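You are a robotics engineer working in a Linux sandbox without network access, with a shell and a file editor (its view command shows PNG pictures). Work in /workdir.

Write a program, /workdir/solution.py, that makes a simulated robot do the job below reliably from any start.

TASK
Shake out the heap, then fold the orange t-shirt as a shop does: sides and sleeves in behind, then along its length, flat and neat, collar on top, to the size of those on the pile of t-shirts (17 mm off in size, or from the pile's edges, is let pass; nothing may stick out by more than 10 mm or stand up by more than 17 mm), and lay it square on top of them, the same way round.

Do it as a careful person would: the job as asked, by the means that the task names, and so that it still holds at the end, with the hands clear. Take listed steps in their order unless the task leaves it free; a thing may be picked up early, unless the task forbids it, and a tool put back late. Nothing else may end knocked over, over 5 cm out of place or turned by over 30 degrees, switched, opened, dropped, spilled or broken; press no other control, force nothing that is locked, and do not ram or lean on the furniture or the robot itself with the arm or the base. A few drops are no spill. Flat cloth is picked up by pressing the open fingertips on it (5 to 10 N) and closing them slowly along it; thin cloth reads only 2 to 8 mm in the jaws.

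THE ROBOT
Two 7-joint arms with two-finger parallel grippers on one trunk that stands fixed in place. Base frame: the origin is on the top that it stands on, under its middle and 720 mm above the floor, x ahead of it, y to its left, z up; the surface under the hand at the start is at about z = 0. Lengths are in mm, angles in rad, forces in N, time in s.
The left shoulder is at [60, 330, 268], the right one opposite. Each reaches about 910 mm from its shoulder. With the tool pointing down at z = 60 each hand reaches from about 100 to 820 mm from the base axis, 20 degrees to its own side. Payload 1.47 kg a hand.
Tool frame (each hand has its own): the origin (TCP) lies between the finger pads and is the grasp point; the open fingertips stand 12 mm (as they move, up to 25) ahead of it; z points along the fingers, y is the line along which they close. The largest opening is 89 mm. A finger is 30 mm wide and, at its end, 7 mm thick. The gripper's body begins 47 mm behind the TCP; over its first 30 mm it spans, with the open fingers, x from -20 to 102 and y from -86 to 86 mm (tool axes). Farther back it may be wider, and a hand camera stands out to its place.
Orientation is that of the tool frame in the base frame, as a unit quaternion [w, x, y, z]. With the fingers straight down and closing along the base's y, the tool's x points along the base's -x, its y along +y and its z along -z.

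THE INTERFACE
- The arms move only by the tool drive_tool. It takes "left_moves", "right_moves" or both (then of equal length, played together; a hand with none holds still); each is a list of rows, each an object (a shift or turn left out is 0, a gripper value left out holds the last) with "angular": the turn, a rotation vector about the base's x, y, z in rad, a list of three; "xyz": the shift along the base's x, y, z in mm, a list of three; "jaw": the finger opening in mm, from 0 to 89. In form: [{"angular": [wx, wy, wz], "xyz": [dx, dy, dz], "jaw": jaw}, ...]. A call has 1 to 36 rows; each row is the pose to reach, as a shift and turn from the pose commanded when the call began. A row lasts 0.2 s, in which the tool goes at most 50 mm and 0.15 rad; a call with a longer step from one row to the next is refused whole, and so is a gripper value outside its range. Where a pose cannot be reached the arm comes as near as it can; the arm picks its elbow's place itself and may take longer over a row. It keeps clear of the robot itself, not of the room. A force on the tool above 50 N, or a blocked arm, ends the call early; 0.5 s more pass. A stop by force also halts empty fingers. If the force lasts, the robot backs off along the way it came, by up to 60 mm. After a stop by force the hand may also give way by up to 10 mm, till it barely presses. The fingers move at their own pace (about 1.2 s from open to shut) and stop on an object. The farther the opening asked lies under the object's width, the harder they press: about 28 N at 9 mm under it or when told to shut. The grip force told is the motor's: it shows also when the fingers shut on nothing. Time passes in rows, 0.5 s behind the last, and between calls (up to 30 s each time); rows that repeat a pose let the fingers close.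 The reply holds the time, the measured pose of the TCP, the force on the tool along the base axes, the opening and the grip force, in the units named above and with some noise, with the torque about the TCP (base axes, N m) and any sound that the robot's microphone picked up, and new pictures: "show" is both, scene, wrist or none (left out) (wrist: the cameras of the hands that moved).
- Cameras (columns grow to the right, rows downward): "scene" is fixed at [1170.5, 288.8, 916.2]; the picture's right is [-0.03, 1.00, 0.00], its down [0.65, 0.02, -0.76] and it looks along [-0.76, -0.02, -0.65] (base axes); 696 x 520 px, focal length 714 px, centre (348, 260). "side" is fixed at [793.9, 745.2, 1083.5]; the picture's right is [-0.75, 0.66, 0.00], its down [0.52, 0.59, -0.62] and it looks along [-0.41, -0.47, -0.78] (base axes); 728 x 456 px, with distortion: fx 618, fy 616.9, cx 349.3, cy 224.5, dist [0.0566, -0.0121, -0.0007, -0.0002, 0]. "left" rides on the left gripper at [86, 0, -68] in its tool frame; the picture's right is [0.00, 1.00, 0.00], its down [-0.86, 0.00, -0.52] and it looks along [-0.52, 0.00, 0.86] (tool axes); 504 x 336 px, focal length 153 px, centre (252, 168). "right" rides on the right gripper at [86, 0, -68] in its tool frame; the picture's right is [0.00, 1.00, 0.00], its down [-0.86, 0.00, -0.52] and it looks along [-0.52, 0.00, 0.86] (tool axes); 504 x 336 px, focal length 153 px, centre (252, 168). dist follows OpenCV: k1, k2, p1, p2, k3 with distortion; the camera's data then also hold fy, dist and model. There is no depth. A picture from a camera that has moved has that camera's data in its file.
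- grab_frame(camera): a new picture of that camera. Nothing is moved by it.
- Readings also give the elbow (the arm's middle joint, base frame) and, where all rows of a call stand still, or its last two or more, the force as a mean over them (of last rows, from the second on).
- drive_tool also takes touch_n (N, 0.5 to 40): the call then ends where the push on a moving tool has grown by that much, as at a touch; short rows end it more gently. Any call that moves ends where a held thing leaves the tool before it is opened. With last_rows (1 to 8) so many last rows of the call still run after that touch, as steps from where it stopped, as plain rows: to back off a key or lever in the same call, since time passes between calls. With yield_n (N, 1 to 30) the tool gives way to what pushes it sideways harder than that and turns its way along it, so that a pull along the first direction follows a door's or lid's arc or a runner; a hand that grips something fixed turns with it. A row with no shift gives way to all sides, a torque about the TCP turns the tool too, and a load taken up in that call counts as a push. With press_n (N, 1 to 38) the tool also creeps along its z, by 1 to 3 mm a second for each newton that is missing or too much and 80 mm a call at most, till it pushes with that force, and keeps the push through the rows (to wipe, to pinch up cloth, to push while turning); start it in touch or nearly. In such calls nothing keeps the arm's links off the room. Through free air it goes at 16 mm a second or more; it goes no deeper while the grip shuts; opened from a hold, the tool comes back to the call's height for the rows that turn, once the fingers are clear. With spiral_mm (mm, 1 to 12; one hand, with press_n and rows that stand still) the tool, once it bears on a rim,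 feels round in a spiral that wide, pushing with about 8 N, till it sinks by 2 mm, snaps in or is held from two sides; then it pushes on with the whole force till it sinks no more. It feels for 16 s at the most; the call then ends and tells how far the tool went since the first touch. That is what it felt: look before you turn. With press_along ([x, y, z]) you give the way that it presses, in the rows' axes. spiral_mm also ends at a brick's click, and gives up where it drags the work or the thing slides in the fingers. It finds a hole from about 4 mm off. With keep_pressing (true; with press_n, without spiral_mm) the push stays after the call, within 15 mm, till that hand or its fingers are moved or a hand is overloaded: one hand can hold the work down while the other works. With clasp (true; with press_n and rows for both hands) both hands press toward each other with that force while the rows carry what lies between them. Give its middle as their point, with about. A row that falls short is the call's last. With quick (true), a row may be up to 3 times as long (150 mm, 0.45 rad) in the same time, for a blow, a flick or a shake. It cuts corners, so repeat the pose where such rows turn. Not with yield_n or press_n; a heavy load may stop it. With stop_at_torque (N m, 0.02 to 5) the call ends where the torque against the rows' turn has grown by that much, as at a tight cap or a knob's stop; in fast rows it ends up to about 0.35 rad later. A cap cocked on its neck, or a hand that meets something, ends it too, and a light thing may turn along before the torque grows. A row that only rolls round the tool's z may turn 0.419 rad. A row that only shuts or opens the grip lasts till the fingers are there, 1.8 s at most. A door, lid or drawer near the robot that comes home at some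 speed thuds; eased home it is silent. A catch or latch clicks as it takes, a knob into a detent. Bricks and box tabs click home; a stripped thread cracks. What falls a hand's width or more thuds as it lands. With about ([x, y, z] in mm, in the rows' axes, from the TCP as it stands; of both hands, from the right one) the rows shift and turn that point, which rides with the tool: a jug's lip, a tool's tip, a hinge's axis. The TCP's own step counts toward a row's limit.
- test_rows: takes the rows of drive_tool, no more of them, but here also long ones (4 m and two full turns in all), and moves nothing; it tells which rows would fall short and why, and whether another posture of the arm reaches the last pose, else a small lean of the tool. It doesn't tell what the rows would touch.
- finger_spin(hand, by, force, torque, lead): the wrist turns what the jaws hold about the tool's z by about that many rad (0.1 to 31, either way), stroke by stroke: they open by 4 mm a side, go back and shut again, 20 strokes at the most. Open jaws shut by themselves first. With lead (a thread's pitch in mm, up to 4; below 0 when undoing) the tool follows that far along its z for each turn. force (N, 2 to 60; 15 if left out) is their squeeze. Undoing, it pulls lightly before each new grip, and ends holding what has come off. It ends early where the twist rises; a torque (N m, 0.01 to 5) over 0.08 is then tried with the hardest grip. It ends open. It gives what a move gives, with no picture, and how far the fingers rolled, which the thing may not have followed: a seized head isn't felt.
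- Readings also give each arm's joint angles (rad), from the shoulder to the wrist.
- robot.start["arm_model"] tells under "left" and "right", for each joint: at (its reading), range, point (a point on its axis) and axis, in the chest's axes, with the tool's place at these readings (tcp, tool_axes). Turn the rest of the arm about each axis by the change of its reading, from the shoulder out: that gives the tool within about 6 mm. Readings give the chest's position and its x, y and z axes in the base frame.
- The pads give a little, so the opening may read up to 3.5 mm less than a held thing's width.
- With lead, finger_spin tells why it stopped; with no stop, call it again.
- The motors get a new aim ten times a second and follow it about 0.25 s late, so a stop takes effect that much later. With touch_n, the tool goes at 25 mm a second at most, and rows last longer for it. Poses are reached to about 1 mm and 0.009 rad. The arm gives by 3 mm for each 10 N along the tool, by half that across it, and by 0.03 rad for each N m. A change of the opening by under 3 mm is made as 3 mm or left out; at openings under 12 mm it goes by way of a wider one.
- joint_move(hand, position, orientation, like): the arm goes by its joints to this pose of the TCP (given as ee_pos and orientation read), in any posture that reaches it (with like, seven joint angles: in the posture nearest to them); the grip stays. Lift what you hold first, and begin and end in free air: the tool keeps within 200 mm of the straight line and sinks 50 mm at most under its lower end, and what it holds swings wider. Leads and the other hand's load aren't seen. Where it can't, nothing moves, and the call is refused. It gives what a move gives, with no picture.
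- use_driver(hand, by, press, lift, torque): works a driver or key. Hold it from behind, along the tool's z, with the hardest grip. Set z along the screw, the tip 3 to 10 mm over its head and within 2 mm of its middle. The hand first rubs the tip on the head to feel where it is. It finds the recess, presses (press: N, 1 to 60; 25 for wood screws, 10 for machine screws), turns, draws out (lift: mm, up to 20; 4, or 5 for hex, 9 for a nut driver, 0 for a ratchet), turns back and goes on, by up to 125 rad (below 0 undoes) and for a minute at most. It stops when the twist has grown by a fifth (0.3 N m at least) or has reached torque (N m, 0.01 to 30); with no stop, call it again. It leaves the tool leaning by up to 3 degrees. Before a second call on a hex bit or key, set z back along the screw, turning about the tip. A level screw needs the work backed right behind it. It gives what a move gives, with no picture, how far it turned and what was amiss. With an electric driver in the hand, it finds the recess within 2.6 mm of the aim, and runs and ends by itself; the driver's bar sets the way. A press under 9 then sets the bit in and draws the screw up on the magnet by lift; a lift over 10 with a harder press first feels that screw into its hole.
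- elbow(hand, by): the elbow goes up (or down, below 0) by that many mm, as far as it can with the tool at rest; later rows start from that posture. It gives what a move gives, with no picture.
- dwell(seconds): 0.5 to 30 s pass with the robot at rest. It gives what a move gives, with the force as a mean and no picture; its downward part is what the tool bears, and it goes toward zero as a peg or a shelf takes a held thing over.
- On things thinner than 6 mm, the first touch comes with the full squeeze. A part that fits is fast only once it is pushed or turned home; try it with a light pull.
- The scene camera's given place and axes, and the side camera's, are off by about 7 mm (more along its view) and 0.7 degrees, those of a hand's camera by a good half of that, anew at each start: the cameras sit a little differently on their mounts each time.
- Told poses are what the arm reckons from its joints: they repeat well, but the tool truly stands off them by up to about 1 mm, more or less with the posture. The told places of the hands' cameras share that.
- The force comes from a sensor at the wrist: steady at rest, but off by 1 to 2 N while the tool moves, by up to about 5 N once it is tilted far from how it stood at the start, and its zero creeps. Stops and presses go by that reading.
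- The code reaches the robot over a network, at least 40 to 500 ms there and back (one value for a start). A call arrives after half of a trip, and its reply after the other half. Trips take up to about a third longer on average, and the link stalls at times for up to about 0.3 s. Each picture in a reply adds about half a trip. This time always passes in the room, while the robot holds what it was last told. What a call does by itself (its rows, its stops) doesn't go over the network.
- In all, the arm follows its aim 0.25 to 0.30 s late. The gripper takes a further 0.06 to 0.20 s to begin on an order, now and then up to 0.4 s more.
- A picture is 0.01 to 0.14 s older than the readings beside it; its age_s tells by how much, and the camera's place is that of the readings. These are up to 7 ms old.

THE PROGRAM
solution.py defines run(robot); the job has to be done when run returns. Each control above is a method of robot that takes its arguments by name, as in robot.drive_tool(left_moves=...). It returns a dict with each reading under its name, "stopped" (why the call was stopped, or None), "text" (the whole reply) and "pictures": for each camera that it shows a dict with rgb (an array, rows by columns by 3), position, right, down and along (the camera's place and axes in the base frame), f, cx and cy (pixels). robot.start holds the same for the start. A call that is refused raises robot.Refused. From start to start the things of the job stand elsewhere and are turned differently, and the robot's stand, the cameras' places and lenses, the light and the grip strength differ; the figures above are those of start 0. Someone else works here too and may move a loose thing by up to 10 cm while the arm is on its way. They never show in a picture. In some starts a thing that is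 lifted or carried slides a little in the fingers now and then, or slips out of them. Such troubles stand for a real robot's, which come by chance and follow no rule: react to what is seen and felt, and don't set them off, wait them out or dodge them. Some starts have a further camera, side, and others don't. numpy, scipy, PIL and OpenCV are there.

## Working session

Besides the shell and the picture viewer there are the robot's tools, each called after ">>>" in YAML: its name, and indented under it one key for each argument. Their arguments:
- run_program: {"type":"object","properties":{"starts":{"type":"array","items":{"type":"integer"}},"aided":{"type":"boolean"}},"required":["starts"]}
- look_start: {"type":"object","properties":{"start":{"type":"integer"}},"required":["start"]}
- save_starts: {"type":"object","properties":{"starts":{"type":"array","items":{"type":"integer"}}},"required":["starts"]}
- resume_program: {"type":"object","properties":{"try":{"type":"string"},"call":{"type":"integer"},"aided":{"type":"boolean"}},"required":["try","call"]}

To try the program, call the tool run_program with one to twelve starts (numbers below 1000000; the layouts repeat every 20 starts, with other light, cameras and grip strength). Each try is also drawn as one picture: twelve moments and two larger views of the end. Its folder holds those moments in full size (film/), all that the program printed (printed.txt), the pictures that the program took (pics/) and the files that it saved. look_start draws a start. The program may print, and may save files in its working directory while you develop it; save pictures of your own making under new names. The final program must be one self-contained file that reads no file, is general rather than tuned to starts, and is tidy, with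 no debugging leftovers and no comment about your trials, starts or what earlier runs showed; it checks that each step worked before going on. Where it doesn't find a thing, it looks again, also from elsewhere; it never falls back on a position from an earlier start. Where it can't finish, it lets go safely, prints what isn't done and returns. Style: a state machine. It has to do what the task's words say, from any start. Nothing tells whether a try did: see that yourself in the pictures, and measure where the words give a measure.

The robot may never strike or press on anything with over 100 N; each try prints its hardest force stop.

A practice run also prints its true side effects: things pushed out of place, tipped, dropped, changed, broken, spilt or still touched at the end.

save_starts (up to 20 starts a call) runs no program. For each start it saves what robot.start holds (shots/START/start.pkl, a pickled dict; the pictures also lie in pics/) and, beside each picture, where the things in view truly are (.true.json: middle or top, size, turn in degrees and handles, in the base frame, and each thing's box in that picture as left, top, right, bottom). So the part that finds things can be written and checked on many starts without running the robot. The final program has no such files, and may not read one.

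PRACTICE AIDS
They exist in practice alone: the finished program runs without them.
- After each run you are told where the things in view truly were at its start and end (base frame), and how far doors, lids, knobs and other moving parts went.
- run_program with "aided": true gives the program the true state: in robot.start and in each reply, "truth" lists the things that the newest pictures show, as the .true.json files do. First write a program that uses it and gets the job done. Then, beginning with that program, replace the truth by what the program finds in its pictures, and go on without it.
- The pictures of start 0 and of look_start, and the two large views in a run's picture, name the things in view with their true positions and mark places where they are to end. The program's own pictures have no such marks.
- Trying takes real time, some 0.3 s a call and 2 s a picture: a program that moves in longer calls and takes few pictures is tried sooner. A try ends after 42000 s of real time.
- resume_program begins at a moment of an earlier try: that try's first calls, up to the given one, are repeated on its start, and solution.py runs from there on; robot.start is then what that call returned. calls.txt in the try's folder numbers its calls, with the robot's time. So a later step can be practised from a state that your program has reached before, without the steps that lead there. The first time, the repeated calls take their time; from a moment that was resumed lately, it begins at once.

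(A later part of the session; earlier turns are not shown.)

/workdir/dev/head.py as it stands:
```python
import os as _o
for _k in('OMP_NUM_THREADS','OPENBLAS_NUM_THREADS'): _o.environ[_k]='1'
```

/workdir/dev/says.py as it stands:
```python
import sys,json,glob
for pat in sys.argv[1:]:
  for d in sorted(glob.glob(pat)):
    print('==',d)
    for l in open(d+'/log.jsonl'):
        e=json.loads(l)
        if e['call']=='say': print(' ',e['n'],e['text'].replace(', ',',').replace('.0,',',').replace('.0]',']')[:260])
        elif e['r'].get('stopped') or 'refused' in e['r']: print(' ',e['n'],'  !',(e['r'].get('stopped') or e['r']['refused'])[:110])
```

```bash
cd /workdir; cat src/f_shape.py src/g_paths.py
```

```text
# ---------------------------------------------------------------- the shirt's shape

BODY_WIDTH, BODY_LENGTH = 318.0, 440.0
SIDES = (1, -1)          # to the left and to the right of a frame


def sharp_corners(patch, arm=30.0, step=3.0):
    """The points at which the outline turns outward sharply."""
    ring = ndimage.gaussian_filter1d(patch.outline.astype(float), 1.5, axis=0, mode="wrap")
    along = np.concatenate([[0], np.cumsum(length(np.diff(ring, axis=0)))])
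    ring = np.stack([np.interp(np.arange(0, along[-1], step), along, part) for part in ring.T], 1)
    count = int(arm / step)
    turn = wrap(heading(np.roll(ring, -count, 0) - ring) - heading(ring - np.roll(ring, count, 0)))
    turn *= np.sign(turn.sum())
    return ring[(turn == ndimage.maximum_filter1d(turn, 2 * count + 1, mode="wrap")) & (turn > 0.6)]


def way_in(patch, tip):
    """The heading from a tip into the cloth."""
    near = patch.chart.points[patch.mask]
    return heading(near[length(near - tip) < 45].mean(0) - tip)


def tip_pairs(patch):
    """Pairs of tips that lie far apart, the farthest first."""
    hull = cv2.convexHull(patch.outline.astype(np.float32))[:, 0].astype(float)
    pairs = []
    for a, b in sorted(itertools.combinations(hull, 2), key=lambda pair: -length(pair[0] - pair[1])):
        if all(min(length(a - c) + length(b - d), length(a - d) + length(b - c)) > 90 for c, d in pairs):
            pairs.append((a, b))
    return np.array(pairs[:4])


def grid(aheads, lefts):
    return np.stack(np.meshgrid(aheads, lefts), -1).reshape(-1, 2)


def find_hems(patch):
    """Straight edges as long as the hem with square corners: (likeness, frame that points into the cloth)."""
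    found = []
    for a, b in itertools.permutations(sharp_corners(patch), 2):
        half = length(b - a) / 2
        if not 0.8 < 2 * half / BODY_WIDTH < 1.1:
            continue
        frame = Frame((a + b) / 2, heading(left_of(b - a)))
        across, along = np.linspace(12 - half, half - 12, 24), np.arange(10, 150, 10.0)
        filled, before = (patch.covers(frame.world(grid(ahead, across))).mean() for ahead in (along + 4, [-16.0]))
        beside = [patch.covers(frame.world(grid(along, [side * (half + 18)]))).mean() for side in SIDES]
        crooked = np.percentile(np.abs(np.nan_to_num(patch.extent(frame, across, 0, -1), nan=50)), 85) / 80
        likeness = filled - before - crooked - 0.3 * min(beside) - 0.15 * max(beside) - abs(2 * half / BODY_WIDTH - 0.98)
        if likeness > 0.55:
            found.append((likeness, frame))
    return sorted(found, key=lambda hem: -hem[0])


def hem_grips(patch, frame, inset=20.0):
    """Points on the hem, a finger's width from its left and right ends."""
    ends = [np.nanmedian(patch.extent(frame, [14, 22, 30], 1, side)) - side * inset for side in SIDES]
    grips = np.array([[np.nanmedian(patch.extent(frame, end + np.array([-8, 0, 8]), 0, -1)), end] for end in ends])
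    if not np.isfinite(grips).all():
        raise Setback("the hem's corners are not to be seen")
    return frame.world(grips)


@dataclass
class Body(Frame):
    """The shirt lying lengthwise; the origin is the middle of the hem and ahead is toward the collar."""
    width: float = BODY_WIDTH
    reach: float = BODY_LENGTH
    waviness: float = 0.0


def fit_body(patch, frame, sides=SIDES, width=None):
    """Sets the frame by the body's side edges, or by one of them and the body's width, and by the hem."""
    stations = np.linspace(40, 240, 21)
    for _ in range(2):
        edges = [patch.extent(frame, stations, 1, side) for side in sides]
        offsets, slopes = np.transpose([fit_line(stations, edge) for edge in edges])
        waviness = np.nanpercentile(np.abs(edges - offsets[:, None] - slopes[:, None] * stations), 90)
        if len(sides) == 2:
            width = offsets[0] - offsets[1] + (slopes[0] - slopes[1]) * stations.mean()
        frame = Frame(frame.world([0, np.mean(offsets - np.array(sides) * width / 2)]), frame.angle + np.arctan(slopes.mean()))
        frame = Frame(frame.world([np.nanmedian(patch.extent(frame, np.linspace(-75, 75, 15), 0, -1)), 0]), frame.angle)
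    reach = np.nanpercentile(patch.extent(frame, np.linspace(-65, 65, 27), 0, 1), 90)
    return Body(frame.origin, frame.angle, width, reach, waviness)


def sleeve_end(patch, body, side):
    """The outermost stretch of the sleeve that is as wide as a finger, in the body's frame."""
    stations = np.arange(0.55 * body.reach, body.reach + 40, 3.0)
    out = ndimage.median_filter(np.nan_to_num(side * patch.extent(body, stations, 1, side)), 9, mode="nearest")
    station = stations[out > out.max() - 5].mean()
    return np.array([station, side * np.interp(station, stations, out)])


def lies_open(patch, body):
    return (abs(body.width / BODY_WIDTH - 1) < 0.06 and abs(body.reach / BODY_LENGTH - 1) < 0.06 and body.waviness < 7
            and all(side * sleeve_end(patch, body, side)[1] > body.width / 2 + 15 for side in SIDES))


def has_moved(patch, view):
    """Whether the view shows bare table where the shirt was seen to lie."""
    inner = cv2.erode(patch.mask.astype(np.uint8), patch.chart.disc(9)) > 0
    bare = view.sample(view.table, view.project(at_height(patch.chart.points, 3.0))) > 0.5
    return (patch.chart.opened(bare & inner, 2).sum() * patch.chart.step ** 2) > 1200

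# ---------------------------------------------------------------- paths for handling cloth
# Every track begins with the four keys that take an edge and ends with the four that let it go.

GIVE = 3.2               # how far below a surface the hand aims so as to press on it
FOLDED_WIDTH = 183.0
FOLD_ALLOWANCE = 6.0     # the cloth that the rounding of a fold takes up
TIPS_HANG, TIPS_SPAN = 300.0, 390.0    # of a shirt that is held by its sleeves
SHAKE_HEIGHT = 520.0
DRAGS = (0.0, 70.0, 140.0, 200.0)
SKEWS = (0.0, -0.4, 0.4)
HEM_SHORT = 16.0         # the hem is laid this far short of the neck's points, level with the shoulders


@dataclass(frozen=True)
class Pinch:
    """How an edge is taken or let go. The jaws meet at depth inside it; the open hand comes down with its
    middle at start and first slides on by tuck. With a lean, the outer finger is the lower one."""
    opening: float
    start: float
    depth: float
    thickness: float
    lean: float = 0.0
    tuck: float = 0.0

    def keys(self, edge, inward, base=0.0, free=0.0):
        half, rise = self.opening / 2, np.sin(self.lean)
        z_open = base + max(self.thickness - half * rise, (half + 7) * rise) - GIVE
        z_shut = base + max(self.thickness * np.cos(self.lean), (7 + self.thickness / 2) * rise) - GIVE
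        down, slid, shut = (key(edge + inside * direction(inward), z, inward, self.lean, free=free) for inside, z in (
            (self.start, z_open), (self.start + self.tuck, z_open), (self.depth, z_shut)))
        return [key(down[..., :2], base + HOVER, inward, self.lean / 2, free=1), down, slid, shut]

    def release_keys(self, edge, inward, closing, base):
        """The keys in reverse, with the hand facing the way that is nearest to closing."""
        half_turns = np.pi * np.round((closing - inward) / np.pi)
        return [turned(keys, half_turns) for keys in self.keys(edge, inward, base + GIVE, free=1)[::-1]]


TAKE_TIP = Pinch(44, 28, 28, 4)
TAKE_EDGE = Pinch(36, 8, 24, 2.5)
TAKE_STRIP = Pinch(42, 10, 28, 5, 0.1)
TAKE_PACKET = Pinch(46, 9, 22, 12, 0.62, 26)
DROP_TIP = Pinch(36, 0, 0, PILE_TOP + 18)
DROP_EDGE = Pinch(28, 6, 24, 4, 0.45, 6)
DROP_STRIP = Pinch(30, 8, 28, 6, 0.45, 6)
DROP_PACKET = Pinch(36, -8, 22, 12, 0.6, 40)


def fold_track(take, drop, edge, goal, base, drag=0.0):
    """An edge is drawn back by drag and then carried over to the goal, which is drawn back with it."""
    inward = heading(goal - edge)
    back = -drag * direction(inward)
    height = 0.85 * (length(goal - edge) / 2 - take.depth) + 8
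    return track(*take.keys(edge, inward), key(edge + back + take.depth * direction(inward), 12 + drag / 7, inward, free=drag > 0),
                 key((edge + goal) / 2 + back, height, inward, free=np.clip(height / 150, 0, 1)),
                 *drop.release_keys(goal + back, inward + np.pi, inward, base))


def hang_tracks(take, drop, edges, inwards, toward, goals, trailing, hang, lead, base=0.0, way=0):
    """Lifts cloth by one grip, or by two (the left hand's first), till it hangs, and lays it down again so that
    it trails from the goals. One hand lays it the other side up, and turns by way whole turns more than it must."""
    if len(edges) == 2:
        before, after = (wrap(heading(pair[0] - pair[1]) - np.pi / 2) for pair in (edges, goals))
        turn = after - before
    else:
        turn = wrap(trailing + np.pi - inwards[0]) + 2 * np.pi * way
    taken = [take.keys(edge, inward) for edge, inward in zip(edges, inwards)]
    lifted = [keys[-1][..., :2] + 0.5 * hang * direction(toward) for keys in taken]
    run_up = [goal + (hang + drop.depth + lead) * direction(trailing) for goal in goals]
    middle = (np.mean(lifted, 0) + np.mean(run_up, 0) + np.mean(goals, 0)) / 3
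    tracks = []
    for keys, inward, goal, up, begin in zip(taken, inwards, goals, lifted, run_up):
        first, last = up - np.mean(lifted, 0), begin - np.mean(run_up, 0)
        midway = (length(first) + length(last))[..., None] / 2 * direction(heading(first) + turn / 2)
        tracks.append(track(*keys, key(up, 0.75 * hang, inward, free=1),
                            key(middle + midway, base + 1.1 * hang + 50, inward + turn / 2, free=1),
                            key(begin, base + hang + 5, inward + turn, free=1),
                            *drop.release_keys(goal, trailing, inward + turn, base)))
    return tracks


def tips_tracks(tips, inwards, place, span=TIPS_SPAN):
    """From two tips of the heap to a lay that leaves the hem at the place's origin."""
    goals = place.world([TIPS_HANG, span / 2]), place.world([TIPS_HANG, -span / 2])
    swap = goals[0][..., 1:] < goals[1][..., 1:]
    goals = np.where(swap, goals[1], goals[0]), np.where(swap, goals[0], goals[1])
    tracks = hang_tracks(TAKE_TIP, DROP_TIP, tips, inwards, heading(place.origin - np.mean(tips, 0)), goals,
                         place.angle + np.pi, TIPS_HANG, 20)
    for keys in tracks:
        keys[..., 4, :3] = keys[..., 3, :3] + 220 * UP
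        keys[..., 5, 2] = SHAKE_HEIGHT
        keys[..., 7:, 3:] = keys[..., 6:7, 3:]
    return tracks


def hem_tracks(grips, inward, place, sides):
    """From the hem's corners (the left hand's first) to a lay with these on the given sides of the place."""
    half = length(grips[0] - grips[1]) / 2
    return hang_tracks(TAKE_EDGE, DROP_EDGE, grips, (inward, inward), inward,
                       [place.world([0, side * half]) for side in sides], place.angle, BODY_LENGTH - TAKE_EDGE.depth, 20)


def flap_track(body, edge, line):
    """Folds a point of a side edge over the line; both are given in the body's frame."""
    goal = [min(edge[0], BODY_LENGTH - 85), 2 * line - edge[1] + np.sign(line) * FOLD_ALLOWANCE]
    return fold_track(TAKE_EDGE, DROP_EDGE, body.world(edge), body.world(goal), 6)


def hem_over_tracks(strip, hems, reach, drag):
    """Folds the two points of the hem, given in the strip's frame, up to the shoulders."""
    return [fold_track(TAKE_STRIP, DROP_STRIP, strip.world(hem), strip.world([reach - HEM_SHORT, hem[1]]), 14, drag) for hem in hems]


def stack_jobs(packet, pile, grips, inward):
    """The ways to turn the packet over onto the pile by these grips, which are given in its frame."""
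    jobs = []
    for order, way in ([(grips, 0), (grips[::-1], 0)] if len(grips) == 2 else [(grips, way) for way in (0, -1, 1)]):
        jobs.append(hang_tracks(TAKE_PACKET, DROP_PACKET, [packet.world(grip) for grip in order], [packet.angle + inward] * len(order),
                                packet.angle + inward, [pile.world(np.multiply(grip, [1, -1])) for grip in order],
                                pile.angle + inward, packet.size[0] - TAKE_PACKET.depth, 10, PILE_TOP, way))
    return jobs


def packet_grips(size):
    """Where the packet is taken, in its frame, and the way in from there."""
    return [[-size[0] / 2, 0.0]], 0.0


class Places:
    """Rates the places on the table where the shirt might lie, as frames at the middle of its hem."""

    def __init__(self, planner):
        self.planner, self.folding = planner, None
        x, y, angle = np.meshgrid(np.arange(160, 560, 15.0), np.arange(-330, 331, 15.0), np.radians(np.arange(0, 360, 6.0)))
        self.all = Frame(np.stack([x.ravel(), y.ravel()], 1), angle.ravel())

    def _intrusions(self, places, points):
        """How far these points of the shirt lie on the pile, beyond the table, and against the robot."""
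        feet = [(arm.shoulder[:2], 66) for arm in self.planner.arms.values()] + [(np.array([5.0, 0.0]), 50)]
        ahead, left, worst = places.ahead, places.left, -np.inf
        for a, b in points:
            at = places.origin + a * ahead + b * left
            robot = np.max([radius - length(at - centre) for centre, radius in feet], 0)
            worst = np.maximum(worst, [-self.planner.pile.distance(at), self.planner.room.table.distance(at), robot])
        return worst

    def _shortlist(self, reach, parts, count):
        """The places at which the parts (points, room that they need, weights) lie best; and what they cost."""
        places = Frame(self.all.origin - reach / 2 * self.all.ahead, self.all.angle)
        cost = sum(np.array(weights) @ np.maximum(self._intrusions(places, points) + room, 0) for points, room, weights in parts)
        chosen, crowded = [], cost.copy()
        for _ in range(count):
            chosen.append(np.argmin(crowded))
            apart = np.hypot(length(self.all.origin - self.all.origin[chosen[-1]]), 200 * wrap(places.angle - places.angle[chosen[-1]]))
            crowded += 25 * np.exp(-(apart / 40) ** 2) + 1e3 * (apart == 0)
        return Frame(places.origin[chosen], places.angle[chosen]), cost[chosen]

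    def scores(self, tracks, **freedom):
        return np.array([plan.score for first in range(0, len(tracks[0]), 18)
                         for plan in self.planner.plans([t[first:first + 18] for t in tracks], **freedom)])

    def _choose(self, places, batches, rough_skews, skews):
        """The best place with its tracks and plan, from batches of (tracks for all places, their costs)."""
        jobs = [job for tracks, _ in batches for job in zip(*tracks)]
        costs = np.concatenate([cost for _, cost in batches])
        rough = np.concatenate([self.scores(tracks, orders=[HANDS], skews=rough_skews) for tracks, _ in batches])
        few = np.argsort(costs - rough)[:8]
        best, plan = self.planner.best_plan([jobs[i] for i in few], costs[few], orders=[HANDS], skews=skews)
        place = few[best] % len(places.angle)
        return Frame(places.origin[place], places.angle[place]), jobs[few[best]], plan

    def plan_shaking(self, tips, inwards):
        """The right hand rather takes the tip that lies more to the right and, of two in line, the farther one."""
        places, costs = self.for_shaking()
        batches = [(tips_tracks(tips[::order], inwards[::order], places), costs - 15 * order * unit(tips[0] - tips[1]) @ direction(1.8))
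                   for order in (1, -1)]
        return self._choose(places, batches, (0.0, np.pi / 2), (0.0, -0.7, 0.7, np.pi / 2))

    def plan_spreading(self, grips, inward, face_up):
        """Lays the shirt face down at a place for folding; grips are the hem's left and right corners."""
        self.folding = self.folding or self.for_folding()
        places, costs = self.folding
        sides = np.array(SIDES) * (-1 if face_up else 1)
        return self._choose(places, [(hem_tracks(grips[::order], inward, places, sides[::order]), costs) for order in (1, -1)], (0.0,), SKEWS)

    def for_shaking(self):
        """Places at which the shirt can trail from its sleeves and be taken up by its hem."""
        half = BODY_WIDTH / 2
        places, cost = self._shortlist(TIPS_HANG, [
            (grid([-25, 30, 60], [-half - 10, -80, 0, 80, half + 10]), 15, (1, 1, 1)),
            (grid(np.linspace(60, TIPS_HANG, 5), np.linspace(-half, half, 5)), 0, (0.7, 0.3, 0.5)),
            (grid([TIPS_HANG], [-TIPS_SPAN / 2, TIPS_SPAN / 2]), 10, (0.3, 0.3, 1))], 60)
        taking = [track(*TAKE_EDGE.keys(places.world([20, side * (half - 20)]), places.angle)) for side in SIDES]
        return places, cost - self.scores(taking)

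    def for_folding(self):
        """Places at which the shirt can be laid out, folded and taken to the pile."""
        half, line, along = BODY_WIDTH / 2, FOLDED_WIDTH / 2, np.linspace(0, BODY_LENGTH, 12)
        flap_grips = np.array([[60, half], [0.8 * BODY_LENGTH, half + 60]])
        places, cost = self._shortlist(BODY_LENGTH, [
            (grid(along, [-line, -30, 30, line]), 8, (1, 1, 1)),
            (grid(0.95 * along, [-half, half]), 0, (0.25, 0.25, 1)),
            (np.vstack([flap_grips, flap_grips * [1, -1]]), 12, (1, 1, 1)),
            (grid([300, 360, 420], [-225, 225]), 0, (0.15, 0.15, 0.2))], 70)
        scores = []
        for side in SIDES:
            flaps = [flap_track(places, grip * [1, side], side * line) for grip in flap_grips]
            scores.append(np.maximum(self.scores(flaps), np.minimum(*(self.scores([flap]) for flap in flaps)) - 10))
        scores.append(np.max([self.length_scores(places, BODY_LENGTH, drag) for drag in DRAGS], 0))
        return places, cost - np.minimum(scores, 8).sum(0)

    def length_scores(self, strips, reach, drag):
        """How well strips at these places are drawn back by drag, folded along their length and stacked."""
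        size = np.array([(reach + HEM_SHORT) / 2, FOLDED_WIDTH])
        packet = Box(strips.world([reach - drag - size[0] / 2, 0]), strips.angle, size)
        hems = [[0.0, side * (FOLDED_WIDTH / 2 - 20)] for side in SIDES]
        stacking = np.max([self.scores(job, orders=[HANDS] if len(job) == 2 else None)
                           for job in stack_jobs(packet, self.planner.pile, *packet_grips(size))], 0)
        beside = grid(np.array([0, 80, 160]) - drag, [-FOLDED_WIDTH / 2, FOLDED_WIDTH / 2])
        return (np.minimum(self.scores(hem_over_tracks(strips, hems, reach, drag)), stacking) - 0.03 * drag
                - np.array([1, 0.3, 1]) @ np.maximum(self._intrusions(strips, beside), 0))
```

```bash
cd /workdir; cat src/h_job.py; cat dev/x1.py dev/build.sh dev/trace.py dev/logwrap.py
```

```text
# ---------------------------------------------------------------- handling cloth

HOLDING = 0.6            # the least opening that means cloth in the jaws


class Handling:
    """Carries out planned tracks: takes the cloth, carries it and lets it go."""

    def __init__(self, hands, eyes):
        self.hands, self.eyes = hands, eyes
        self.keys = {}

    def holds(self):
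        return all(HOLDING < self.hands.width(hand) < 34 for hand in self.keys)

    def _go(self, pick, paces, jaws=None, **options):
        return self.hands.follow({hand: np.array(pick(keys)) for hand, keys in self.keys.items()}, paces, jaws, **options)

    def take(self, plan, tracks, pinch, patch):
        """Presses the fingertips on the cloth, closes them along it and lifts it a little."""
        if plan.margin < TIGHTEST:
            raise Setback("the hands have no room to take the shirt there")
        self.keys = plan.keys(tracks)
        self.hands.travel(plan.starts)
        if any(has_moved(patch, self.eyes.snap(hand)) for hand in self.keys):
            raise Setback("the shirt has been moved")
        self.hands.set_jaws(pinch.opening, self.keys)
        if self._go(lambda k: [raised(k[1], 22), raised(k[1], 8), k[1]], (FAST, 8, 4)):
            raise Setback("a hand met something on its way down")
        self.hands.press(self.keys)
        for hand, keys in self.keys.items():
            keys[1:4, 2] += self.hands.fingertips(hand)[2] - keys[1, 2]
        jaws = [pinch.opening] + [max(share * pinch.opening, 13) for share in (0.75, 0.52, 0.3)] + [0] * 5
        self._go(lambda k: [*np.linspace(k[2], k[3], 5), k[3], k[3], raised(k[3], 4), raised(k[3], 22)], 10, jaws)
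        if not self.holds():
            self._go(lambda k: [raised(k[3], GIVE), raised(k[2], GIVE), raised(k[1], GIVE), k[0]], (10, 4, 8, STEADY), [None] + [pinch.opening] * 3)
            raise Setback("the fingers did not catch the cloth")

    def carry(self, first, last, paces):
        """Goes through these keys of the track; tells whether the cloth is still in every hand."""
        while first <= last:
            stopped = self._go(lambda k: k[first:last + 1], np.atleast_1d(paces)[first - last - 1:])
            if not stopped:
                break
            if "left the tool" not in stopped:
                raise Setback(f"a hand was stopped ({stopped})")
            hand, keys = next(iter(self.keys.items()))
            here, legs = self.hands.fingertips(hand), keys[first - 1:last + 1, :3]
            first += int(np.argmin(length(legs[:-1] - here) + length(legs[1:] - here) - length(np.diff(legs, axis=0))))
        return self.holds()

    def spread(self, index, slack=10.0, most=420.0):
        """Draws the hands apart till the cloth between them is taut, and keeps that span for the rest of the track."""
        def set_span(span):
            left, right = (self.keys[hand][index:, :2] for hand in HANDS)
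            apart = unit(left - right) * (span - length(left[0] - right[0])) / 2
            left += apart
            right -= apart

        set_span(most)
        self._go(lambda k: [k[index]], 5, touch_n=3)
        span = length(self.hands.fingertips("left") - self.hands.fingertips("right")) - slack
        set_span(span)
        self._go(lambda k: [k[index]], STEADY)
        return span

    def release(self, pinch):
        held = self.holds()
        self._go(lambda k: [k[-4], k[-3], k[-3], k[-2], raised(k[-2], 30), k[-1]], (FAST, 3, FAST, 12, 15, FAST), pinch.opening)
        self.keys = {}
        if not held:
            raise Setback("the shirt slipped from the fingers")

    def let_go(self):
        """Lowers whatever the hands still hold, opens them and takes them up."""
        holding = [hand for hand in self.keys if HOLDING < self.hands.width(hand) < 34]
        self.keys = {}
        if holding:
            drops = {hand: max(self.hands.fingertips(hand)[2] - PILE_TOP - 30, 0) for hand in holding}
            shares = np.linspace(0, 1, int(max(drops.values()) / FAST) + 2)[1:]
            self.hands.drive({hand: [{"xyz": [0.0, 0.0, -float(drop * share)]} for share in shares] for hand, drop in drops.items()})
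            self.hands.set_jaws(50, holding)
        self.hands.rise(HOVER + 30)


# ---------------------------------------------------------------- the job

class Job:
    """The state machine. Each state looks, acts on what it sees, and names the next state."""

    def __init__(self, robot):
        self.planner = Planner(robot.start)
        self.hands = Hands(robot, self.planner)
        self.eyes = Eyes(robot, self.hands, self.planner)
        self.cloth = Handling(self.hands, self.eyes)
        self.places = Places(self.planner)
        self.pile = self.patch = self.hem = self.body = None
        self.shakes = self.spreads = 0
        self.folds = {side: 0 for side in SIDES}

    def run(self):
        state, setbacks = "survey", 0
        while state != "done":
            try:
                state = getattr(self, state)()
            except Setback as setback:
                print(f"{state}: {setback}")
                self.cloth.let_go()
                setbacks += 1
                if setbacks > 5:
                    return
                state = {"shake_out": "inspect", "spread": "inspect"}.get(state, state)
        self.hands.travel({hand: self.planner.rests[hand][0] for hand in HANDS})

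    def look_at_pile(self, near):
        for _ in range(2):
            pile = find_pile(self.eyes.look(near, 240)[0], near)
            if pile is not None and length(pile.origin - near) < 40:
                self.pile = pile
                self.planner.pile = Box(pile.origin, pile.angle, pile.size + 20, PILE_TOP)
                return
            near = near if pile is None else pile.origin
        raise Setback("the pile is not to be seen")

    def look_at_shirt(self, centre=None, size=None, z=3.0):
        """Looks from straight above, and once more if the shirt is not where it was expected."""
        for _ in range(3):
            if centre is None:
                low, high = self.patch.outline.min(0), self.patch.outline.max(0)
                centre, size = (low + high) / 2, (high - low).max()
            patch = find_shirt(self.eyes.look(centre, size), self.eyes.room.table, self.pile, centre, z=z)
            if patch is None:
                raise Setback("the shirt is not to be seen")
            self.patch = patch
            if length(patch.outline - centre).max() < 0.75 * size + 60:
                break
            centre = None
        return self.patch

    def survey(self):
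        views = self.eyes.survey()
        chart = Chart([400, 0], 600, 5.0)
        pixels = [view.project(at_height(chart.points, PILE_TOP)) for view in views]
        yellow = sum(view.sample(view.yellow, p) for view, p in zip(views, pixels))
        top = chart.blob(chart.opened((yellow > 1.5) & (self.eyes.room.table.distance(chart.points) < 0), 25))
        if top is None:
            raise Setback("the pile is not to be seen")
        self.look_at_pile(top.centre)
        self.patch = find_shirt(views, self.eyes.room.table, self.pile, [400, 0], 600, step=3.0)
        if self.patch is None:
            raise Setback("the shirt is not to be seen")
        self.expected = None, None
        return "inspect"

    def inspect(self):
        patch = self.look_at_shirt(*self.expected)
        self.expected = None, None
        hems = find_hems(patch)
        if not hems or not self.shakes:
            return "shake_out"
        self.hem = hems[0][1]
        self.body = fit_body(patch, self.hem)
        if self.spreads and patch.print_area < 800 and self.fit_to_fold(patch, self.body):
            self.folds = {side: 0 for side in SIDES}
            return "fold_sides"
        return "spread"

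    def fit_to_fold(self, patch, body):
        return lies_open(patch, body)

    def shake_out(self):
        tips = tip_pairs(self.patch)[0]
        place, tracks, plan = self.places.plan_shaking(tips, np.array([way_in(self.patch, tip) for tip in tips]))
        self.cloth.take(plan, tracks, TAKE_TIP, self.patch)
        self.expected = place.world([TIPS_HANG / 2, 0]), 450
        self.shake_and_lay(DROP_TIP, max(length(tips[0] - tips[1]) - 56, 290), 3)
        self.shakes += 1
        return "inspect"

    def shake_and_lay(self, drop, span, times):
        left, right = (self.cloth.keys[hand][5:, :2] for hand in HANDS)
        apart = unit(left - right) * (span - length(left - right))[:, None] / 2
        left += apart
        right -= apart
        if self.cloth.carry(4, 5, FAST):
            self.cloth.spread(5)
            self.hands.shake([0, 0, -100], times)
        self.cloth.carry(6, 7, (FAST, STEADY))
        self.cloth.release(drop)

    def spread(self):
        grips = hem_grips(self.patch, self.hem)
        place, tracks, plan = self.places.plan_spreading(grips, self.hem.angle, self.patch.print_area > 800)
        self.cloth.take(plan, tracks, TAKE_EDGE, self.patch)
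        self.expected = place.world([BODY_LENGTH / 2, 0]), 480
        self.shake_and_lay(DROP_EDGE, length(grips[0] - grips[1]) - 10, 2)
        self.spreads += 1
        return "inspect"

    def fold_sides(self):
        todo = [side for side in SIDES if not self.folds[side]]
        if len(todo) < 2:
            patch = self.look_at_shirt(self.body.world([BODY_LENGTH / 2, 0]), 440, z=5.0)
            if not todo:
                return "fold_length"
            self.body = fit_body(patch, self.body, todo, self.body.width)
        side = min(todo, key=lambda s: self.pile.distance(self.body.world([BODY_LENGTH / 2, s * BODY_WIDTH / 2])))
        line = side * FOLDED_WIDTH / 2
        stations = np.arange(34, 120, 4.0)
        inside = self.eyes.room.table.distance(self.body.world(grid(stations, [side * self.body.width / 2]))) < -16
        station = stations[np.argmax(inside)]
        edges = [np.array([station, np.nanmedian(self.patch.extent(self.body, station + np.array([-8, 0, 8]), 1, side))]),
                 sleeve_end(self.patch, self.body, side)]
        self.fold([flap_track(self.body, edge, line) for edge in edges], TAKE_EDGE, DROP_EDGE, one_by_one=10)
        self.folds[side] += 1
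        return "fold_sides"

    def fold(self, tracks, take, drop, one_by_one=None):
        """Folds with both hands at once, or, where that is too tight, with one hand after the other."""
        steps = [(tracks, self.planner.best_plan([tracks], skews=SKEWS)[1])]
        if one_by_one is not None:
            singly = [([t], self.planner.best_plan([[t]], skews=SKEWS)[1]) for t in tracks[::-1]]
            if min(plan.score for _, plan in singly) - one_by_one > steps[0][1].score:
                steps = singly
        for number, (tracks, plan) in enumerate(steps):
            if number:
                self.look_at_shirt(z=5.0)
            self.cloth.take(plan, tracks, take, self.patch)
            self.cloth.carry(4, 6, min(STEADY, length(tracks[0][6, :2] - tracks[0][4, :2]) / 7))
            self.cloth.release(drop)

    def fold_length(self):
        strip = fit_body(self.patch, self.body)
        hems = strip.local(hem_grips(self.patch, strip))
        batch = Frame(strip.origin[None], np.array([strip.angle]))
        drag = max(DRAGS, key=lambda d: self.places.length_scores(batch, strip.reach, d)[0])
        self.fold(hem_over_tracks(strip, hems, strip.reach, drag), TAKE_STRIP, DROP_STRIP)
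        self.body = Body(strip.world([strip.reach / 2 - drag, 0]), strip.angle, strip.width, strip.reach / 2)
        return "stack"

    def stack(self):
        self.look_at_pile(self.pile.origin)
        patch = self.look_at_shirt(self.body.world([self.body.reach / 2, 0]), 240, z=10.0)
        packet = square_up(patch, self.body.angle)
        jobs = stack_jobs(packet, self.pile, *packet_grips(packet.size))
        best, plan = self.planner.best_plan(jobs, orders=[HANDS] if len(jobs[0]) == 2 else None)
        self.cloth.take(plan, jobs[best], TAKE_PACKET, patch)
        self.cloth.carry(4, 7, (STEADY, STEADY, STEADY, 22))
        self.cloth.release(DROP_PACKET)
        return "check"

    def check(self):
        self.look_at_shirt(self.pile.origin, 240, z=PILE_TOP + 10)
        return "done"


def run(robot):
    Job(robot).run()

Job.fit_to_fold=lambda s,p,b: lies_open(p,b) or s.spreads>=2 or (abs(b.width/318-1)<.1 and abs(b.reach/440-1)<.1)
TIGHTEST=-12.
_drive=Hands.drive
def _d(s,rows,**o):
    if any(.6<s.width(h)<16 for h in rows) and not o.get('press_n'): o['show']='scene'
    return _drive(s,rows,**o)
Hands.drive=_d
LIMIT=4500
def variant(s):
    g=globals()
    if s in(8,10,12,4,13,0):
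        g['TAKE_EDGE']=Pinch(36,24,24,2.5); g['TAKE_STRIP']=Pinch(42,28,28,5)
    if s in(9,10,4):
        g['TAKE_PACKET']=Pinch(60,16,30,12,.2); g['DROP_PACKET']=Pinch(44,12,30,12,.35,10)
    if s in(11,12):
        g['TAKE_PACKET']=Pinch(60,16,30,12,.2); g['DROP_PACKET']=Pinch(44,12,30,12,.35,10)
        g['packet_grips']=lambda size:([[size[0]/2-14,0.]],np.pi)
#!/bin/sh
# build.sh out [extra files]
out=$1; shift
cat /workdir/dev/head.py /workdir/src/?_*.py /workdir/dev/logwrap.py /workdir/dev/whyhook.py /workdir/dev/trace.py "$@" > $out

# ======== development only
import sys as _sys
def _trace(robot):
    say=robot.say
    r1=lambda v:np.round(v,1).tolist() if not isinstance(v,str) else v
    def wrap_state(name):
        f=getattr(Job,name)
        def g(self):
            say('STATE',name,'t',self.hands.reading.get('t'),'real',round(_time.time()-robot._t))
            if _time.time()-robot._t>LIMIT and name not in('check',): say('out of time'); return 'done'
            try: return f(self)
            except Setback as e: say('SETBACK',name,e); raise
        setattr(Job,name,g)
    for n in STATES: wrap_state(n)
    take=Handling.take
    def take2(self,plan,tracks,pinch,patch,*a,**k):
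        say('PLAN',round(float(plan.margin)),round(float(plan.score)),plan.hands,r1(plan.turns),'from',[np.round(t[3,:2]).tolist() for t in tracks],'to',[np.round(t[-4,:2]).tolist() for t in tracks])
        if plan.margin<3: say('  WHY',why(self.hands.planner,plan))
        return take(self,plan,tracks,pinch,patch,*a,**k)
    Handling.take=take2
    look=Job.look_at_shirt
    def look2(self,*a,**k):
        p=look(self,*a,**k); np.savez_compressed(f'patch{robot._n:03d}.npz',outline=p.outline,z=k.get('z',3.))
        say('LOOK area',round(p.area),'print',round(p.print_area)); return p
    Job.look_at_shirt=look2
    for name in('fit_body','square_up'):
        def mk(name,f):
            def g(*a,**k):
                b=f(*a,**k); say(name,{n:r1(np.degrees(v) if n=='angle' else v) for n,v in vars(b).items()}); return b
            return g
        globals()[name]=mk(name,globals()[name])
STATES=['survey','inspect','shake_out','spread','fold_sides','fold_length','stack','check']
LIMIT=4200
def variant(s): pass
def run(robot):
    robot=Logged(robot); variant(start_no()); _trace(robot)
    Job(robot).run()
import json as _json, time as _time, os as _os, re as _re
import numpy as _np
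def start_no():
    m=_re.search(r'start(\d+)',_os.getcwd())
    return int(m.group(1)) if m else -1
class Logged:
    """development only: writes every call and reply to log.jsonl"""
    def __init__(s,robot):
        s._r=robot; s.start=robot.start; s.Refused=robot.Refused; s._f=open('log.jsonl','w'); s._t=_time.time(); s._n=0
        s._w('start',{},robot.start)
    def _w(s,name,k,r):
        d={a:b for a,b in r.items() if a!='pictures'}
        d['pics']=list(r.get('pictures') or {})
        s._f.write(_json.dumps({'n':s._n,'call':name,'args':k,'real':round(_time.time()-s._t,1),'r':d},default=lambda o:o.tolist() if hasattr(o,'tolist') else str(o))+'\n'); s._f.flush()
    def say(s,*a):
        s._f.write(_json.dumps({'n':s._n,'call':'say','text':' '.join(str(x) for x in a)})+'\n'); s._f.flush()
    def __getattr__(s,name):
        f=getattr(s._r,name)
        def g(**k):
            try: r=f(**k)
            except s.Refused as e:
                s._w(name,k,{'refused':str(e)}); raise
            s._n+=1; s._w(name,k,r); return r
        return g
```

```bash
cd /workdir; python3 dev/says.py 'runs/007_start1' | head -80; ls runs/007_start1; ls runs/007_start1/pics | head -100; cat runs/007_start1/calls.txt | head -130 | cut -c1-150
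```

```text
== runs/007_start1
  0 STATE survey t 0.0 real 0
  20 square_up {'origin': [267.9,-134.8],'angle': 33.8,'size': [215,178.2],'top': 0.0}
  20 square_up {'origin': [267.7,-135],'angle': 34,'size': [214.4,178],'top': 0.0}
  20 STATE inspect t 37.0 real 125
  23 LOOK area 30877 print 0
  23 STATE shake_out t 40.5 real 141
  23 PLAN 42 14 ('left','right') [3.1,3.1] from [[442,12],[636,-28]] to [[203,45],[464,-245]]
  33   ! stopped in row 12 (left hand): the force on the tool changed by as much as was asked; the commanded pose now l
  37 STATE inspect t 82.0 real 1881
  42 LOOK area 91962 print 0
  42 fit_body {'origin': [477.8,92.1],'angle': -128.5,'width': 345.1,'reach': 284.5,'waviness': 24.8}
  42 STATE spread t 87.7 real 1909
  42 PLAN 42 14 ('left','right') [0,3.1] from [[366,162],[562,-42]] to [[642,29],[475,-200]]
  52   ! stopped in row 7 (left hand): the force on the tool changed by as much as was asked; the commanded pose now li
  56 STATE inspect t 147.7 real 2782
  61 LOOK area 134930 print 0
  61 fit_body {'origin': [567.4,-98.6],'angle': 140.6,'width': 311.4,'reach': 423.9,'waviness': 1.8}
  61 STATE fold_sides t 154.5 real 2809
  61 PLAN 3 1 ('right','left') [3.1,3.1] from [[451,-187],[204,-32]] to [[512,-113],[311,98]]
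  61   WHY l pile 3@2/14 p[194,-44,24] q[1.2,0.2,-0,2.5,0,0.4,0.5]
  71 STATE fold_sides t 176.8 real 3320
  76 LOOK area 104726 print 0
  76 fit_body {'origin': [576,-97.5],'angle': 143.7,'width': 311.4,'reach': 427.5,'waviness': 1.0}
  76 PLAN 18 10 ('right',) [0] from [[429,257]] to [[306,89]]
  90 LOOK area 80950 print 0
  90 PLAN 54 15 ('left',) [0] from [[627,29]] to [[582,-32]]
  98 SETBACK fold_sides the fingers did not catch the cloth
  99 STATE fold_sides t 232.5 real 3992
  104 LOOK area 80834 print 0
  104 fit_body {'origin': [557.4,-124.8],'angle': 151.8,'width': 311.4,'reach': 421.1,'waviness': 1.1}
  104 PLAN 27 14 ('right','left') [0,0] from [[590,7],[312,168]] to [[555,-58],[267,84]]
  113 STATE fold_sides t 262.4 real 4536
  113 out of time
calls.txt
film
film.png
log.jsonl
patch023.npz
patch042.npz
patch061.npz
patch076.npz
patch090.npz
patch104.npz
pics
printed.txt
solution.py
000_left.json
000_left.png
000_right.json
000_right.png
000_scene.json
000_scene.png
000_side.json
000_side.png
006_left.json
006_left.png
007_right.json
007_right.png
011_left.json
011_left.png
012_right.json
012_right.png
016_left.json
016_left.png
017_right.json
017_right.png
020_left.json
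020_left.png
022_right.json
022_right.png
024_right.json
024_right.png
025_left.json
025_left.png
028_right.json
028_right.png
029_left.json
029_left.png
033_left.json
033_left.png
034_right.json
034_right.png
041_scene.json
041_scene.png
042_scene.json
042_scene.png
043_scene.json
043_scene.png
044_scene.json
044_scene.png
045_scene.json
045_scene.png
046_scene.json
046_scene.png
051_left.json
051_left.png
052_right.json
052_right.png
056_left.json
056_left.png
057_right.json
057_right.png
063_scene.json
063_scene.png
064_scene.json
064_scene.png
065_scene.json
065_scene.png
066_scene.json
066_scene.png
067_scene.json
067_scene.png
068_scene.json
068_scene.png
072_right.json
072_right.png
073_left.json
073_left.png
077_right.json
077_right.png
078_left.json
078_left.png
084_scene.json
084_scene.png
085_scene.json
085_scene.png
089_right.json
089_right.png
090_left.json
090_left.png
094_right.json
094_right.png
100_scene.json
100_scene.png
101_scene.json
101_scene.png
105_right.json
105_right.png
106_left.json
106_left.png
110_left.json
110_left.png
121_right.json
121_right.png
122_left.json
122_left.png
1 1.5 s drive_tool
2 6.8 s joint_move
3 12.0 s joint_move
4 12.2 s grab_frame
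5 12.6 s grab_frame
6 16.8 s joint_move
7 20.7 s joint_move
8 20.9 s grab_frame
9 21.2 s grab_frame
10 24.7 s joint_move
11 27.9 s joint_move
12 28.1 s grab_frame
13 28.4 s grab_frame
14 30.7 s joint_move
15 32.8 s joint_move
16 33.0 s grab_frame
17 33.3 s grab_frame
18 37.0 s joint_move
19 37.1 s grab_frame
20 37.7 s grab_frame
21 40.5 s joint_move
22 40.6 s grab_frame
23 41.3 s grab_frame
24 52.1 s joint_move
25 54.0 s joint_move
26 54.1 s grab_frame
27 54.6 s grab_frame
28 56.4 s drive_tool
29 58.8 s drive_tool
30 60.1 s drive_tool
31 65.0 s drive_tool
32 68.4 s drive_tool
33 71.6 s drive_tool
34 72.6 s drive_tool
35 74.8 s drive_tool
36 79.4 s drive_tool
37 82.0 s drive_tool
38 84.4 s joint_move
39 85.9 s joint_move
40 87.7 s drive_tool
41 87.8 s grab_frame
42 88.3 s grab_frame
43 116.4 s joint_move
44 119.0 s joint_move
45 119.2 s grab_frame
46 119.8 s grab_frame
47 122.5 s drive_tool
48 124.8 s drive_tool
49 126.2 s drive_tool
50 128.9 s drive_tool
51 132.5 s drive_tool
52 134.6 s drive_tool
53 135.6 s drive_tool
54 137.4 s drive_tool
55 144.0 s drive_tool
56 147.7 s drive_tool
57 150.5 s joint_move
58 152.4 s joint_move
59 154.5 s drive_tool
60 154.7 s grab_frame
61 155.2 s grab_frame
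62 157.8 s joint_move
63 159.9 s joint_move
64 160.1 s grab_frame
65 160.5 s grab_frame
66 162.5 s drive_tool
67 164.8 s drive_tool
68 166.1 s drive_tool
69 168.8 s drive_tool
70 173.1 s drive_tool
71 176.8 s drive_tool
72 178.8 s joint_move
73 181.0 s joint_move
74 182.9 s drive_tool
75 183.1 s grab_frame
76 183.6 s grab_frame
77 186.2 s joint_move
78 189.0 s joint_move
79 189.2 s grab_frame
80 191.2 s drive_tool
81 193.5 s drive_tool
82 194.8 s drive_tool
83 197.5 s drive_tool
84 200.4 s drive_tool
85 204.0 s drive_tool
86 205.9 s joint_move
87 208.7 s joint_move
88 210.6 s drive_tool
89 210.7 s grab_frame
90 211.5 s grab_frame
91 215.7 s joint_move
92 217.3 s joint_move
93 217.4 s grab_frame
94 221.1 s drive_tool
95 223.4 s drive_tool
96 224.7 s drive_tool
97 227.4 s drive_tool
98 230.7 s drive_tool
99 232.5 s drive_tool
100 235.6 s joint_move
101 237.3 s joint_move
102 239.0 s drive_tool
103 239.2 s grab_frame
104 240.0 s grab_frame
105 243.2 s joint_move
106 245.8 s joint_move
107 245.9 s grab_frame
108 247.0 s grab_frame
109 249.3 s drive_tool
110 251.8 s drive_tool
111 254.5 s drive_tool
112 258.8 s drive_tool
113 262.4 s drive_tool
114 265.3 s joint_move
115 267.6 s joint_move
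```

```bash
cd /workdir; cat dev/strip.py dev/says.py dev/ed.py dev/env.py dev/study.py; cat dev/head.py dev/whyhook.py
```

```text
"""strip.py out.png size res first run... : overhead view at each LOOK"""
import sys,glob,json,os; sys.path.insert(0,'/workdir/dev')
import numpy as np,cv2
from geo import project
def picfiles(d):
    """call number -> picture files"""
    files=sorted(glob.glob(d+'/pics/*.png')); groups={}
    for f in files: groups.setdefault(os.path.basename(f)[:3],[]).append(f)
    E=[json.loads(l) for l in open(d+'/log.jsonl')]; calls=[e for e in E if e['call']!='say' and e['r'].get('pics')]
    return E,{e['n']:g for e,g in zip(calls,groups.values())}
def load(f):
    p=json.load(open(f[:-4]+'.json')); p['rgb']=cv2.imread(f); return p
def top(p,c,size,res,z=3,ang=0):
    t=(np.arange(int(size/res))+.5)*res-size/2; A,B=np.meshgrid(-t,-t,indexing='ij'); ca,sa=np.cos(ang),np.sin(ang)
    uv,zz=project(p,np.stack([c[0]+A*ca-B*sa,c[1]+A*sa+B*ca,np.full(A.shape,z)],-1)); uv=(uv-.5).astype('f')
    return cv2.remap(p['rgb'],uv,None,cv2.INTER_CUBIC)
def looks(d):
    E,F=picfiles(d); out=[]; state=''
    for e in E:
        if e['call']=='say' and e['text'].startswith('STATE'): state=e['text'].split()[1]
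        if e['call']=='say' and e['text'].startswith('LOOK'):
            z=np.load(f"{d}/patch{e['n']:03d}.npz"); out.append((e['n'],state,F[e['n']-1][0],z['outline'],float(z['z'])))
    return out
if __name__=='__main__':
    out,size,res,sel=sys.argv[1],float(sys.argv[2]),float(sys.argv[3]),eval('np.s_['+sys.argv[4]+']'); rows=[]
    for d in sys.argv[5:]:
        row=[]
        for n,state,f,o,z in looks(d)[sel]:
            c=(o.min(0)+o.max(0))/2; im=top(load(f),c,size,res,z)
            if os.environ.get('OUT'): cv2.polylines(im,[np.round(((c-o)[:,::-1]+size/2)/res).astype('i4')],True,(255,255,0),1)
            cv2.putText(im,f"{d.split('start')[-1]}:{n} {state}",(2,12),0,.45,(255,255,255),1); row.append(im)
        if row: rows.append(row)
    if os.environ.get('COLS'):
        k=int(os.environ['COLS']); a=sum(rows,[]); rows=[a[i:i+k] for i in range(0,len(a),k)]
    w=max(map(len,rows)); cv2.imwrite(out,np.vstack([np.hstack(r+[r[0]*0]*(w-len(r))) for r in rows]))
import sys,json,glob
for pat in sys.argv[1:]:
  for d in sorted(glob.glob(pat)):
    print('==',d)
    for l in open(d+'/log.jsonl'):
        e=json.loads(l)
        if e['call']=='say': print(' ',e['n'],e['text'].replace(', ',',').replace('.0,',',').replace('.0]',']')[:260])
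        elif e['r'].get('stopped') or 'refused' in e['r']: print(' ',e['n'],'  !',(e['r'].get('stopped') or e['r']['refused'])[:110])
def sub(f,a,b,n=1):
    f='/workdir/src/'+f if not f.startswith('/') else f
    s=open(f).read(); assert s.count(a)>=1,(f,a); assert n==0 or s.count(a)==n,(f,a,s.count(a)); open(f,'w').write(s.replace(a,b))
import sys,json,pickle,time,glob; sys.path.insert(0,'/workdir/dev')
import numpy as np
LAY={int(k):v for k,v in json.load(open('/workdir/dev/layouts.json')).items()}
def source(parts='abc'):
    return ''.join(open(f).read() for f in sorted(glob.glob('/workdir/src/?_*.py')) if f.split('/')[-1][0] in parts)
import sys; sys.path.insert(0,'dev')
from env import *; exec(source('abc'))
class Room:
    def __init__(s,l):
        s.F=Frame(np.array(l['corner']),l['ang'])
        s.table=Box(s.F.world([-800,-400]),l['ang'],np.array([1600,800.]))
        s.rack=Box(s.F.world([-520-400,400]),l['ang'],np.array([800,800.]))
    def furniture_distance(s,p): return s.rack.distance(p)
W,L,FW=318,440,189
def world(o,ang,a,b): return o+np.asarray(a)[...,None]*direction(ang)+np.asarray(b)[...,None]*left_of(direction(ang))
def lay(o,ang):
    return [track(key(world(o,ang,L+15,s*145),L,ang,free=1),key(world(o,ang,15,s*145),3,ang,free=1)) for s in(1,-1)]
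def side(o,ang,s):
    out=[]
    for a,b in((20,148),(365,205)):
        h=b-94
        out.append(track(key(world(o,ang,a,s*b),60,ang+np.pi/2),key(world(o,ang,a,s*b),3,ang+np.pi/2),key(world(o,ang,a,s*94),h*.8,ang+np.pi/2),key(world(o,ang,a,s*(94-h)),10,ang+np.pi/2)))
    return out
def half(o,ang,D):
    return [track(key(world(o,ang,12,s*70),3,ang),key(world(o,ang,12-D,s*70),15,ang),key(world(o,ang,L/2-D,s*70),190,ang,free=1),key(world(o,ang,L-25-D,s*70),20,ang,free=1)) for s in(1,-1)]
def packet(o,ang,D,pile):
    t=wrap(pile.angle-(ang+np.pi)); e=ang+t
    return [track(key(world(o,ang,L-20-D,s*70),3,ang),key(world(o,ang,L/2-D,s*70),230,ang,free=1),key(pile.world([-115,-s*70]),290,e,free=1),key(pile.world([100,-s*70]),50,e,free=1)) for s in(1,-1)]
def cloth_cost(o,ang,room,pile):
    def pts(A,B): 
        a,b=np.meshgrid(A,B); return world(o[:,None],ang[:,None],a.ravel(),b.ravel())
    def robot(p): return np.minimum(np.minimum(length(p-[60,330]),length(p-[60,-330]))-66,length(p-[5,0])-50)
    strip=pts(np.linspace(0,L,16),[-94,-30,30,94]); flap=pts(np.linspace(0,L-20,16),[-159,159]); sl=pts([300,360,420],[-225,225]); gr=np.concatenate([pts([20],[-148,148]),pts([365],[-200,200])],1)
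    m=lambda x:np.maximum(x,0).max(1)
    hard=m(5-pile.distance(strip))+m(room.table.distance(strip)+10)+m(5-robot(np.concatenate([strip,flap,gr],1)))+m(room.table.distance(gr)+8)+m(25-pile.distance(gr))
    soft=.25*m(-pile.distance(flap))+.25*m(room.table.distance(flap))+.15*m(-pile.distance(sl))+.15*m(room.table.distance(sl))+.2*m(-robot(sl))
    return hard,soft

def why(P,plan):
    out=[]; B={}
    for h,q,f in zip(plan.hands,plan.postures,plan.turns):
        arm=P.arms[h]; b=arm.balls(q); B[h]=b; mv=arm.ball_link>=2; c,r,fi=b[:,mv],arm.radii[mv],arm.is_finger[mv]; bot=c[...,2]-r
        g=dict(joint=arm.joint_room(q)-6,self=arm.self_gap(b)-15,post=ball_gap(c,r,*P.post)-12,room=np.maximum(P.room.furniture_distance(c)-r-10,bot-FURNITURE_TOP)[:,arm.ball_link[mv]>2].min(-1))
        gap=np.maximum(P.pile.distance(c)-r,bot-P.pile.top); g['pile']=np.where(fi,4*gap+40,2*gap-4).min(-1); g['table']=np.where(fi,np.inf,2*bot-4).min(-1)
        for k,v in g.items():
            if v.min()<10: i=v.argmin(); out.append(f"{h[0]}{int(f)} {k} {v.min():.0f}@{i}/{len(v)} p{np.round(arm.pose(q[i:i+1])[0][0]).tolist()} q{np.round(q[i],1).tolist()}".replace('.0,',',').replace(', ',','))
    for h in HANDS: B.setdefault(h,P.arms[h].balls(plan.starts[h]))
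    v=P.between_arms(B)
    if v.min()<10: out.append(f'arms {v.min():.0f}@{v.argmin()}/{len(v)}')
    return f'{plan.margin:.0f} {[h[0]+str(int(f)) for h,f in zip(plan.hands,plan.turns)]} '+' ; '.join(out)
def setup(s):
    l=LAY[s]; d=pickle.load(open(f'shots/{s}/start.pkl','rb')); P=Planner(d); P.room=Room(l)
    c=(np.array(l['pile'])*.5+np.array(l['grey'])*.5); P.pile=Box(c,np.radians(l['pyaw']+90),np.array([235.,202]),42); return P
import os as _o
for _k in('OMP_NUM_THREADS','OPENBLAS_NUM_THREADS'): _o.environ[_k]='1'

def why(P,plan):
    out=[]; B={}
    for h,q,f in zip(plan.hands,plan.postures,plan.turns):
        arm=P.arms[h]; b=arm.balls(q); B[h]=b; mv=arm.ball_link>=2; c,r,fi=b[:,mv],arm.radii[mv],arm.is_finger[mv]; bot=c[...,2]-r
        g=dict(joint=arm.joint_room(q)-6,self=arm.self_gap(b)-15,post=ball_gap(c,r,*P.post)-12,room=np.maximum(P.room.furniture_distance(c)-r-10,bot-FURNITURE_TOP)[:,arm.ball_link[mv]>2].min(-1))
        gap=np.maximum(P.pile.distance(c)-r,bot-P.pile.top); g['pile']=np.where(fi,4*gap+40,2*gap-4).min(-1); g['table']=np.where(fi,np.inf,2*bot-4).min(-1)
        for k,v in g.items():
            if v.min()<3: i=v.argmin(); out.append(f"{h[0]} {k} {v.min():.0f}@{i}/{len(v)} p{np.round(arm.pose(q[i:i+1])[0][0]).tolist()} q{np.round(q[i],1).tolist()}".replace('.0,',',').replace(', ',','))
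    for h in HANDS: B.setdefault(h,P.arms[h].balls(plan.starts[h]))
    v=P.between_arms(B)
    if v.min()<3: out.append(f'arms {v.min():.0f}@{v.argmin()}/{len(v)}')
    return ' ; '.join(out)
```

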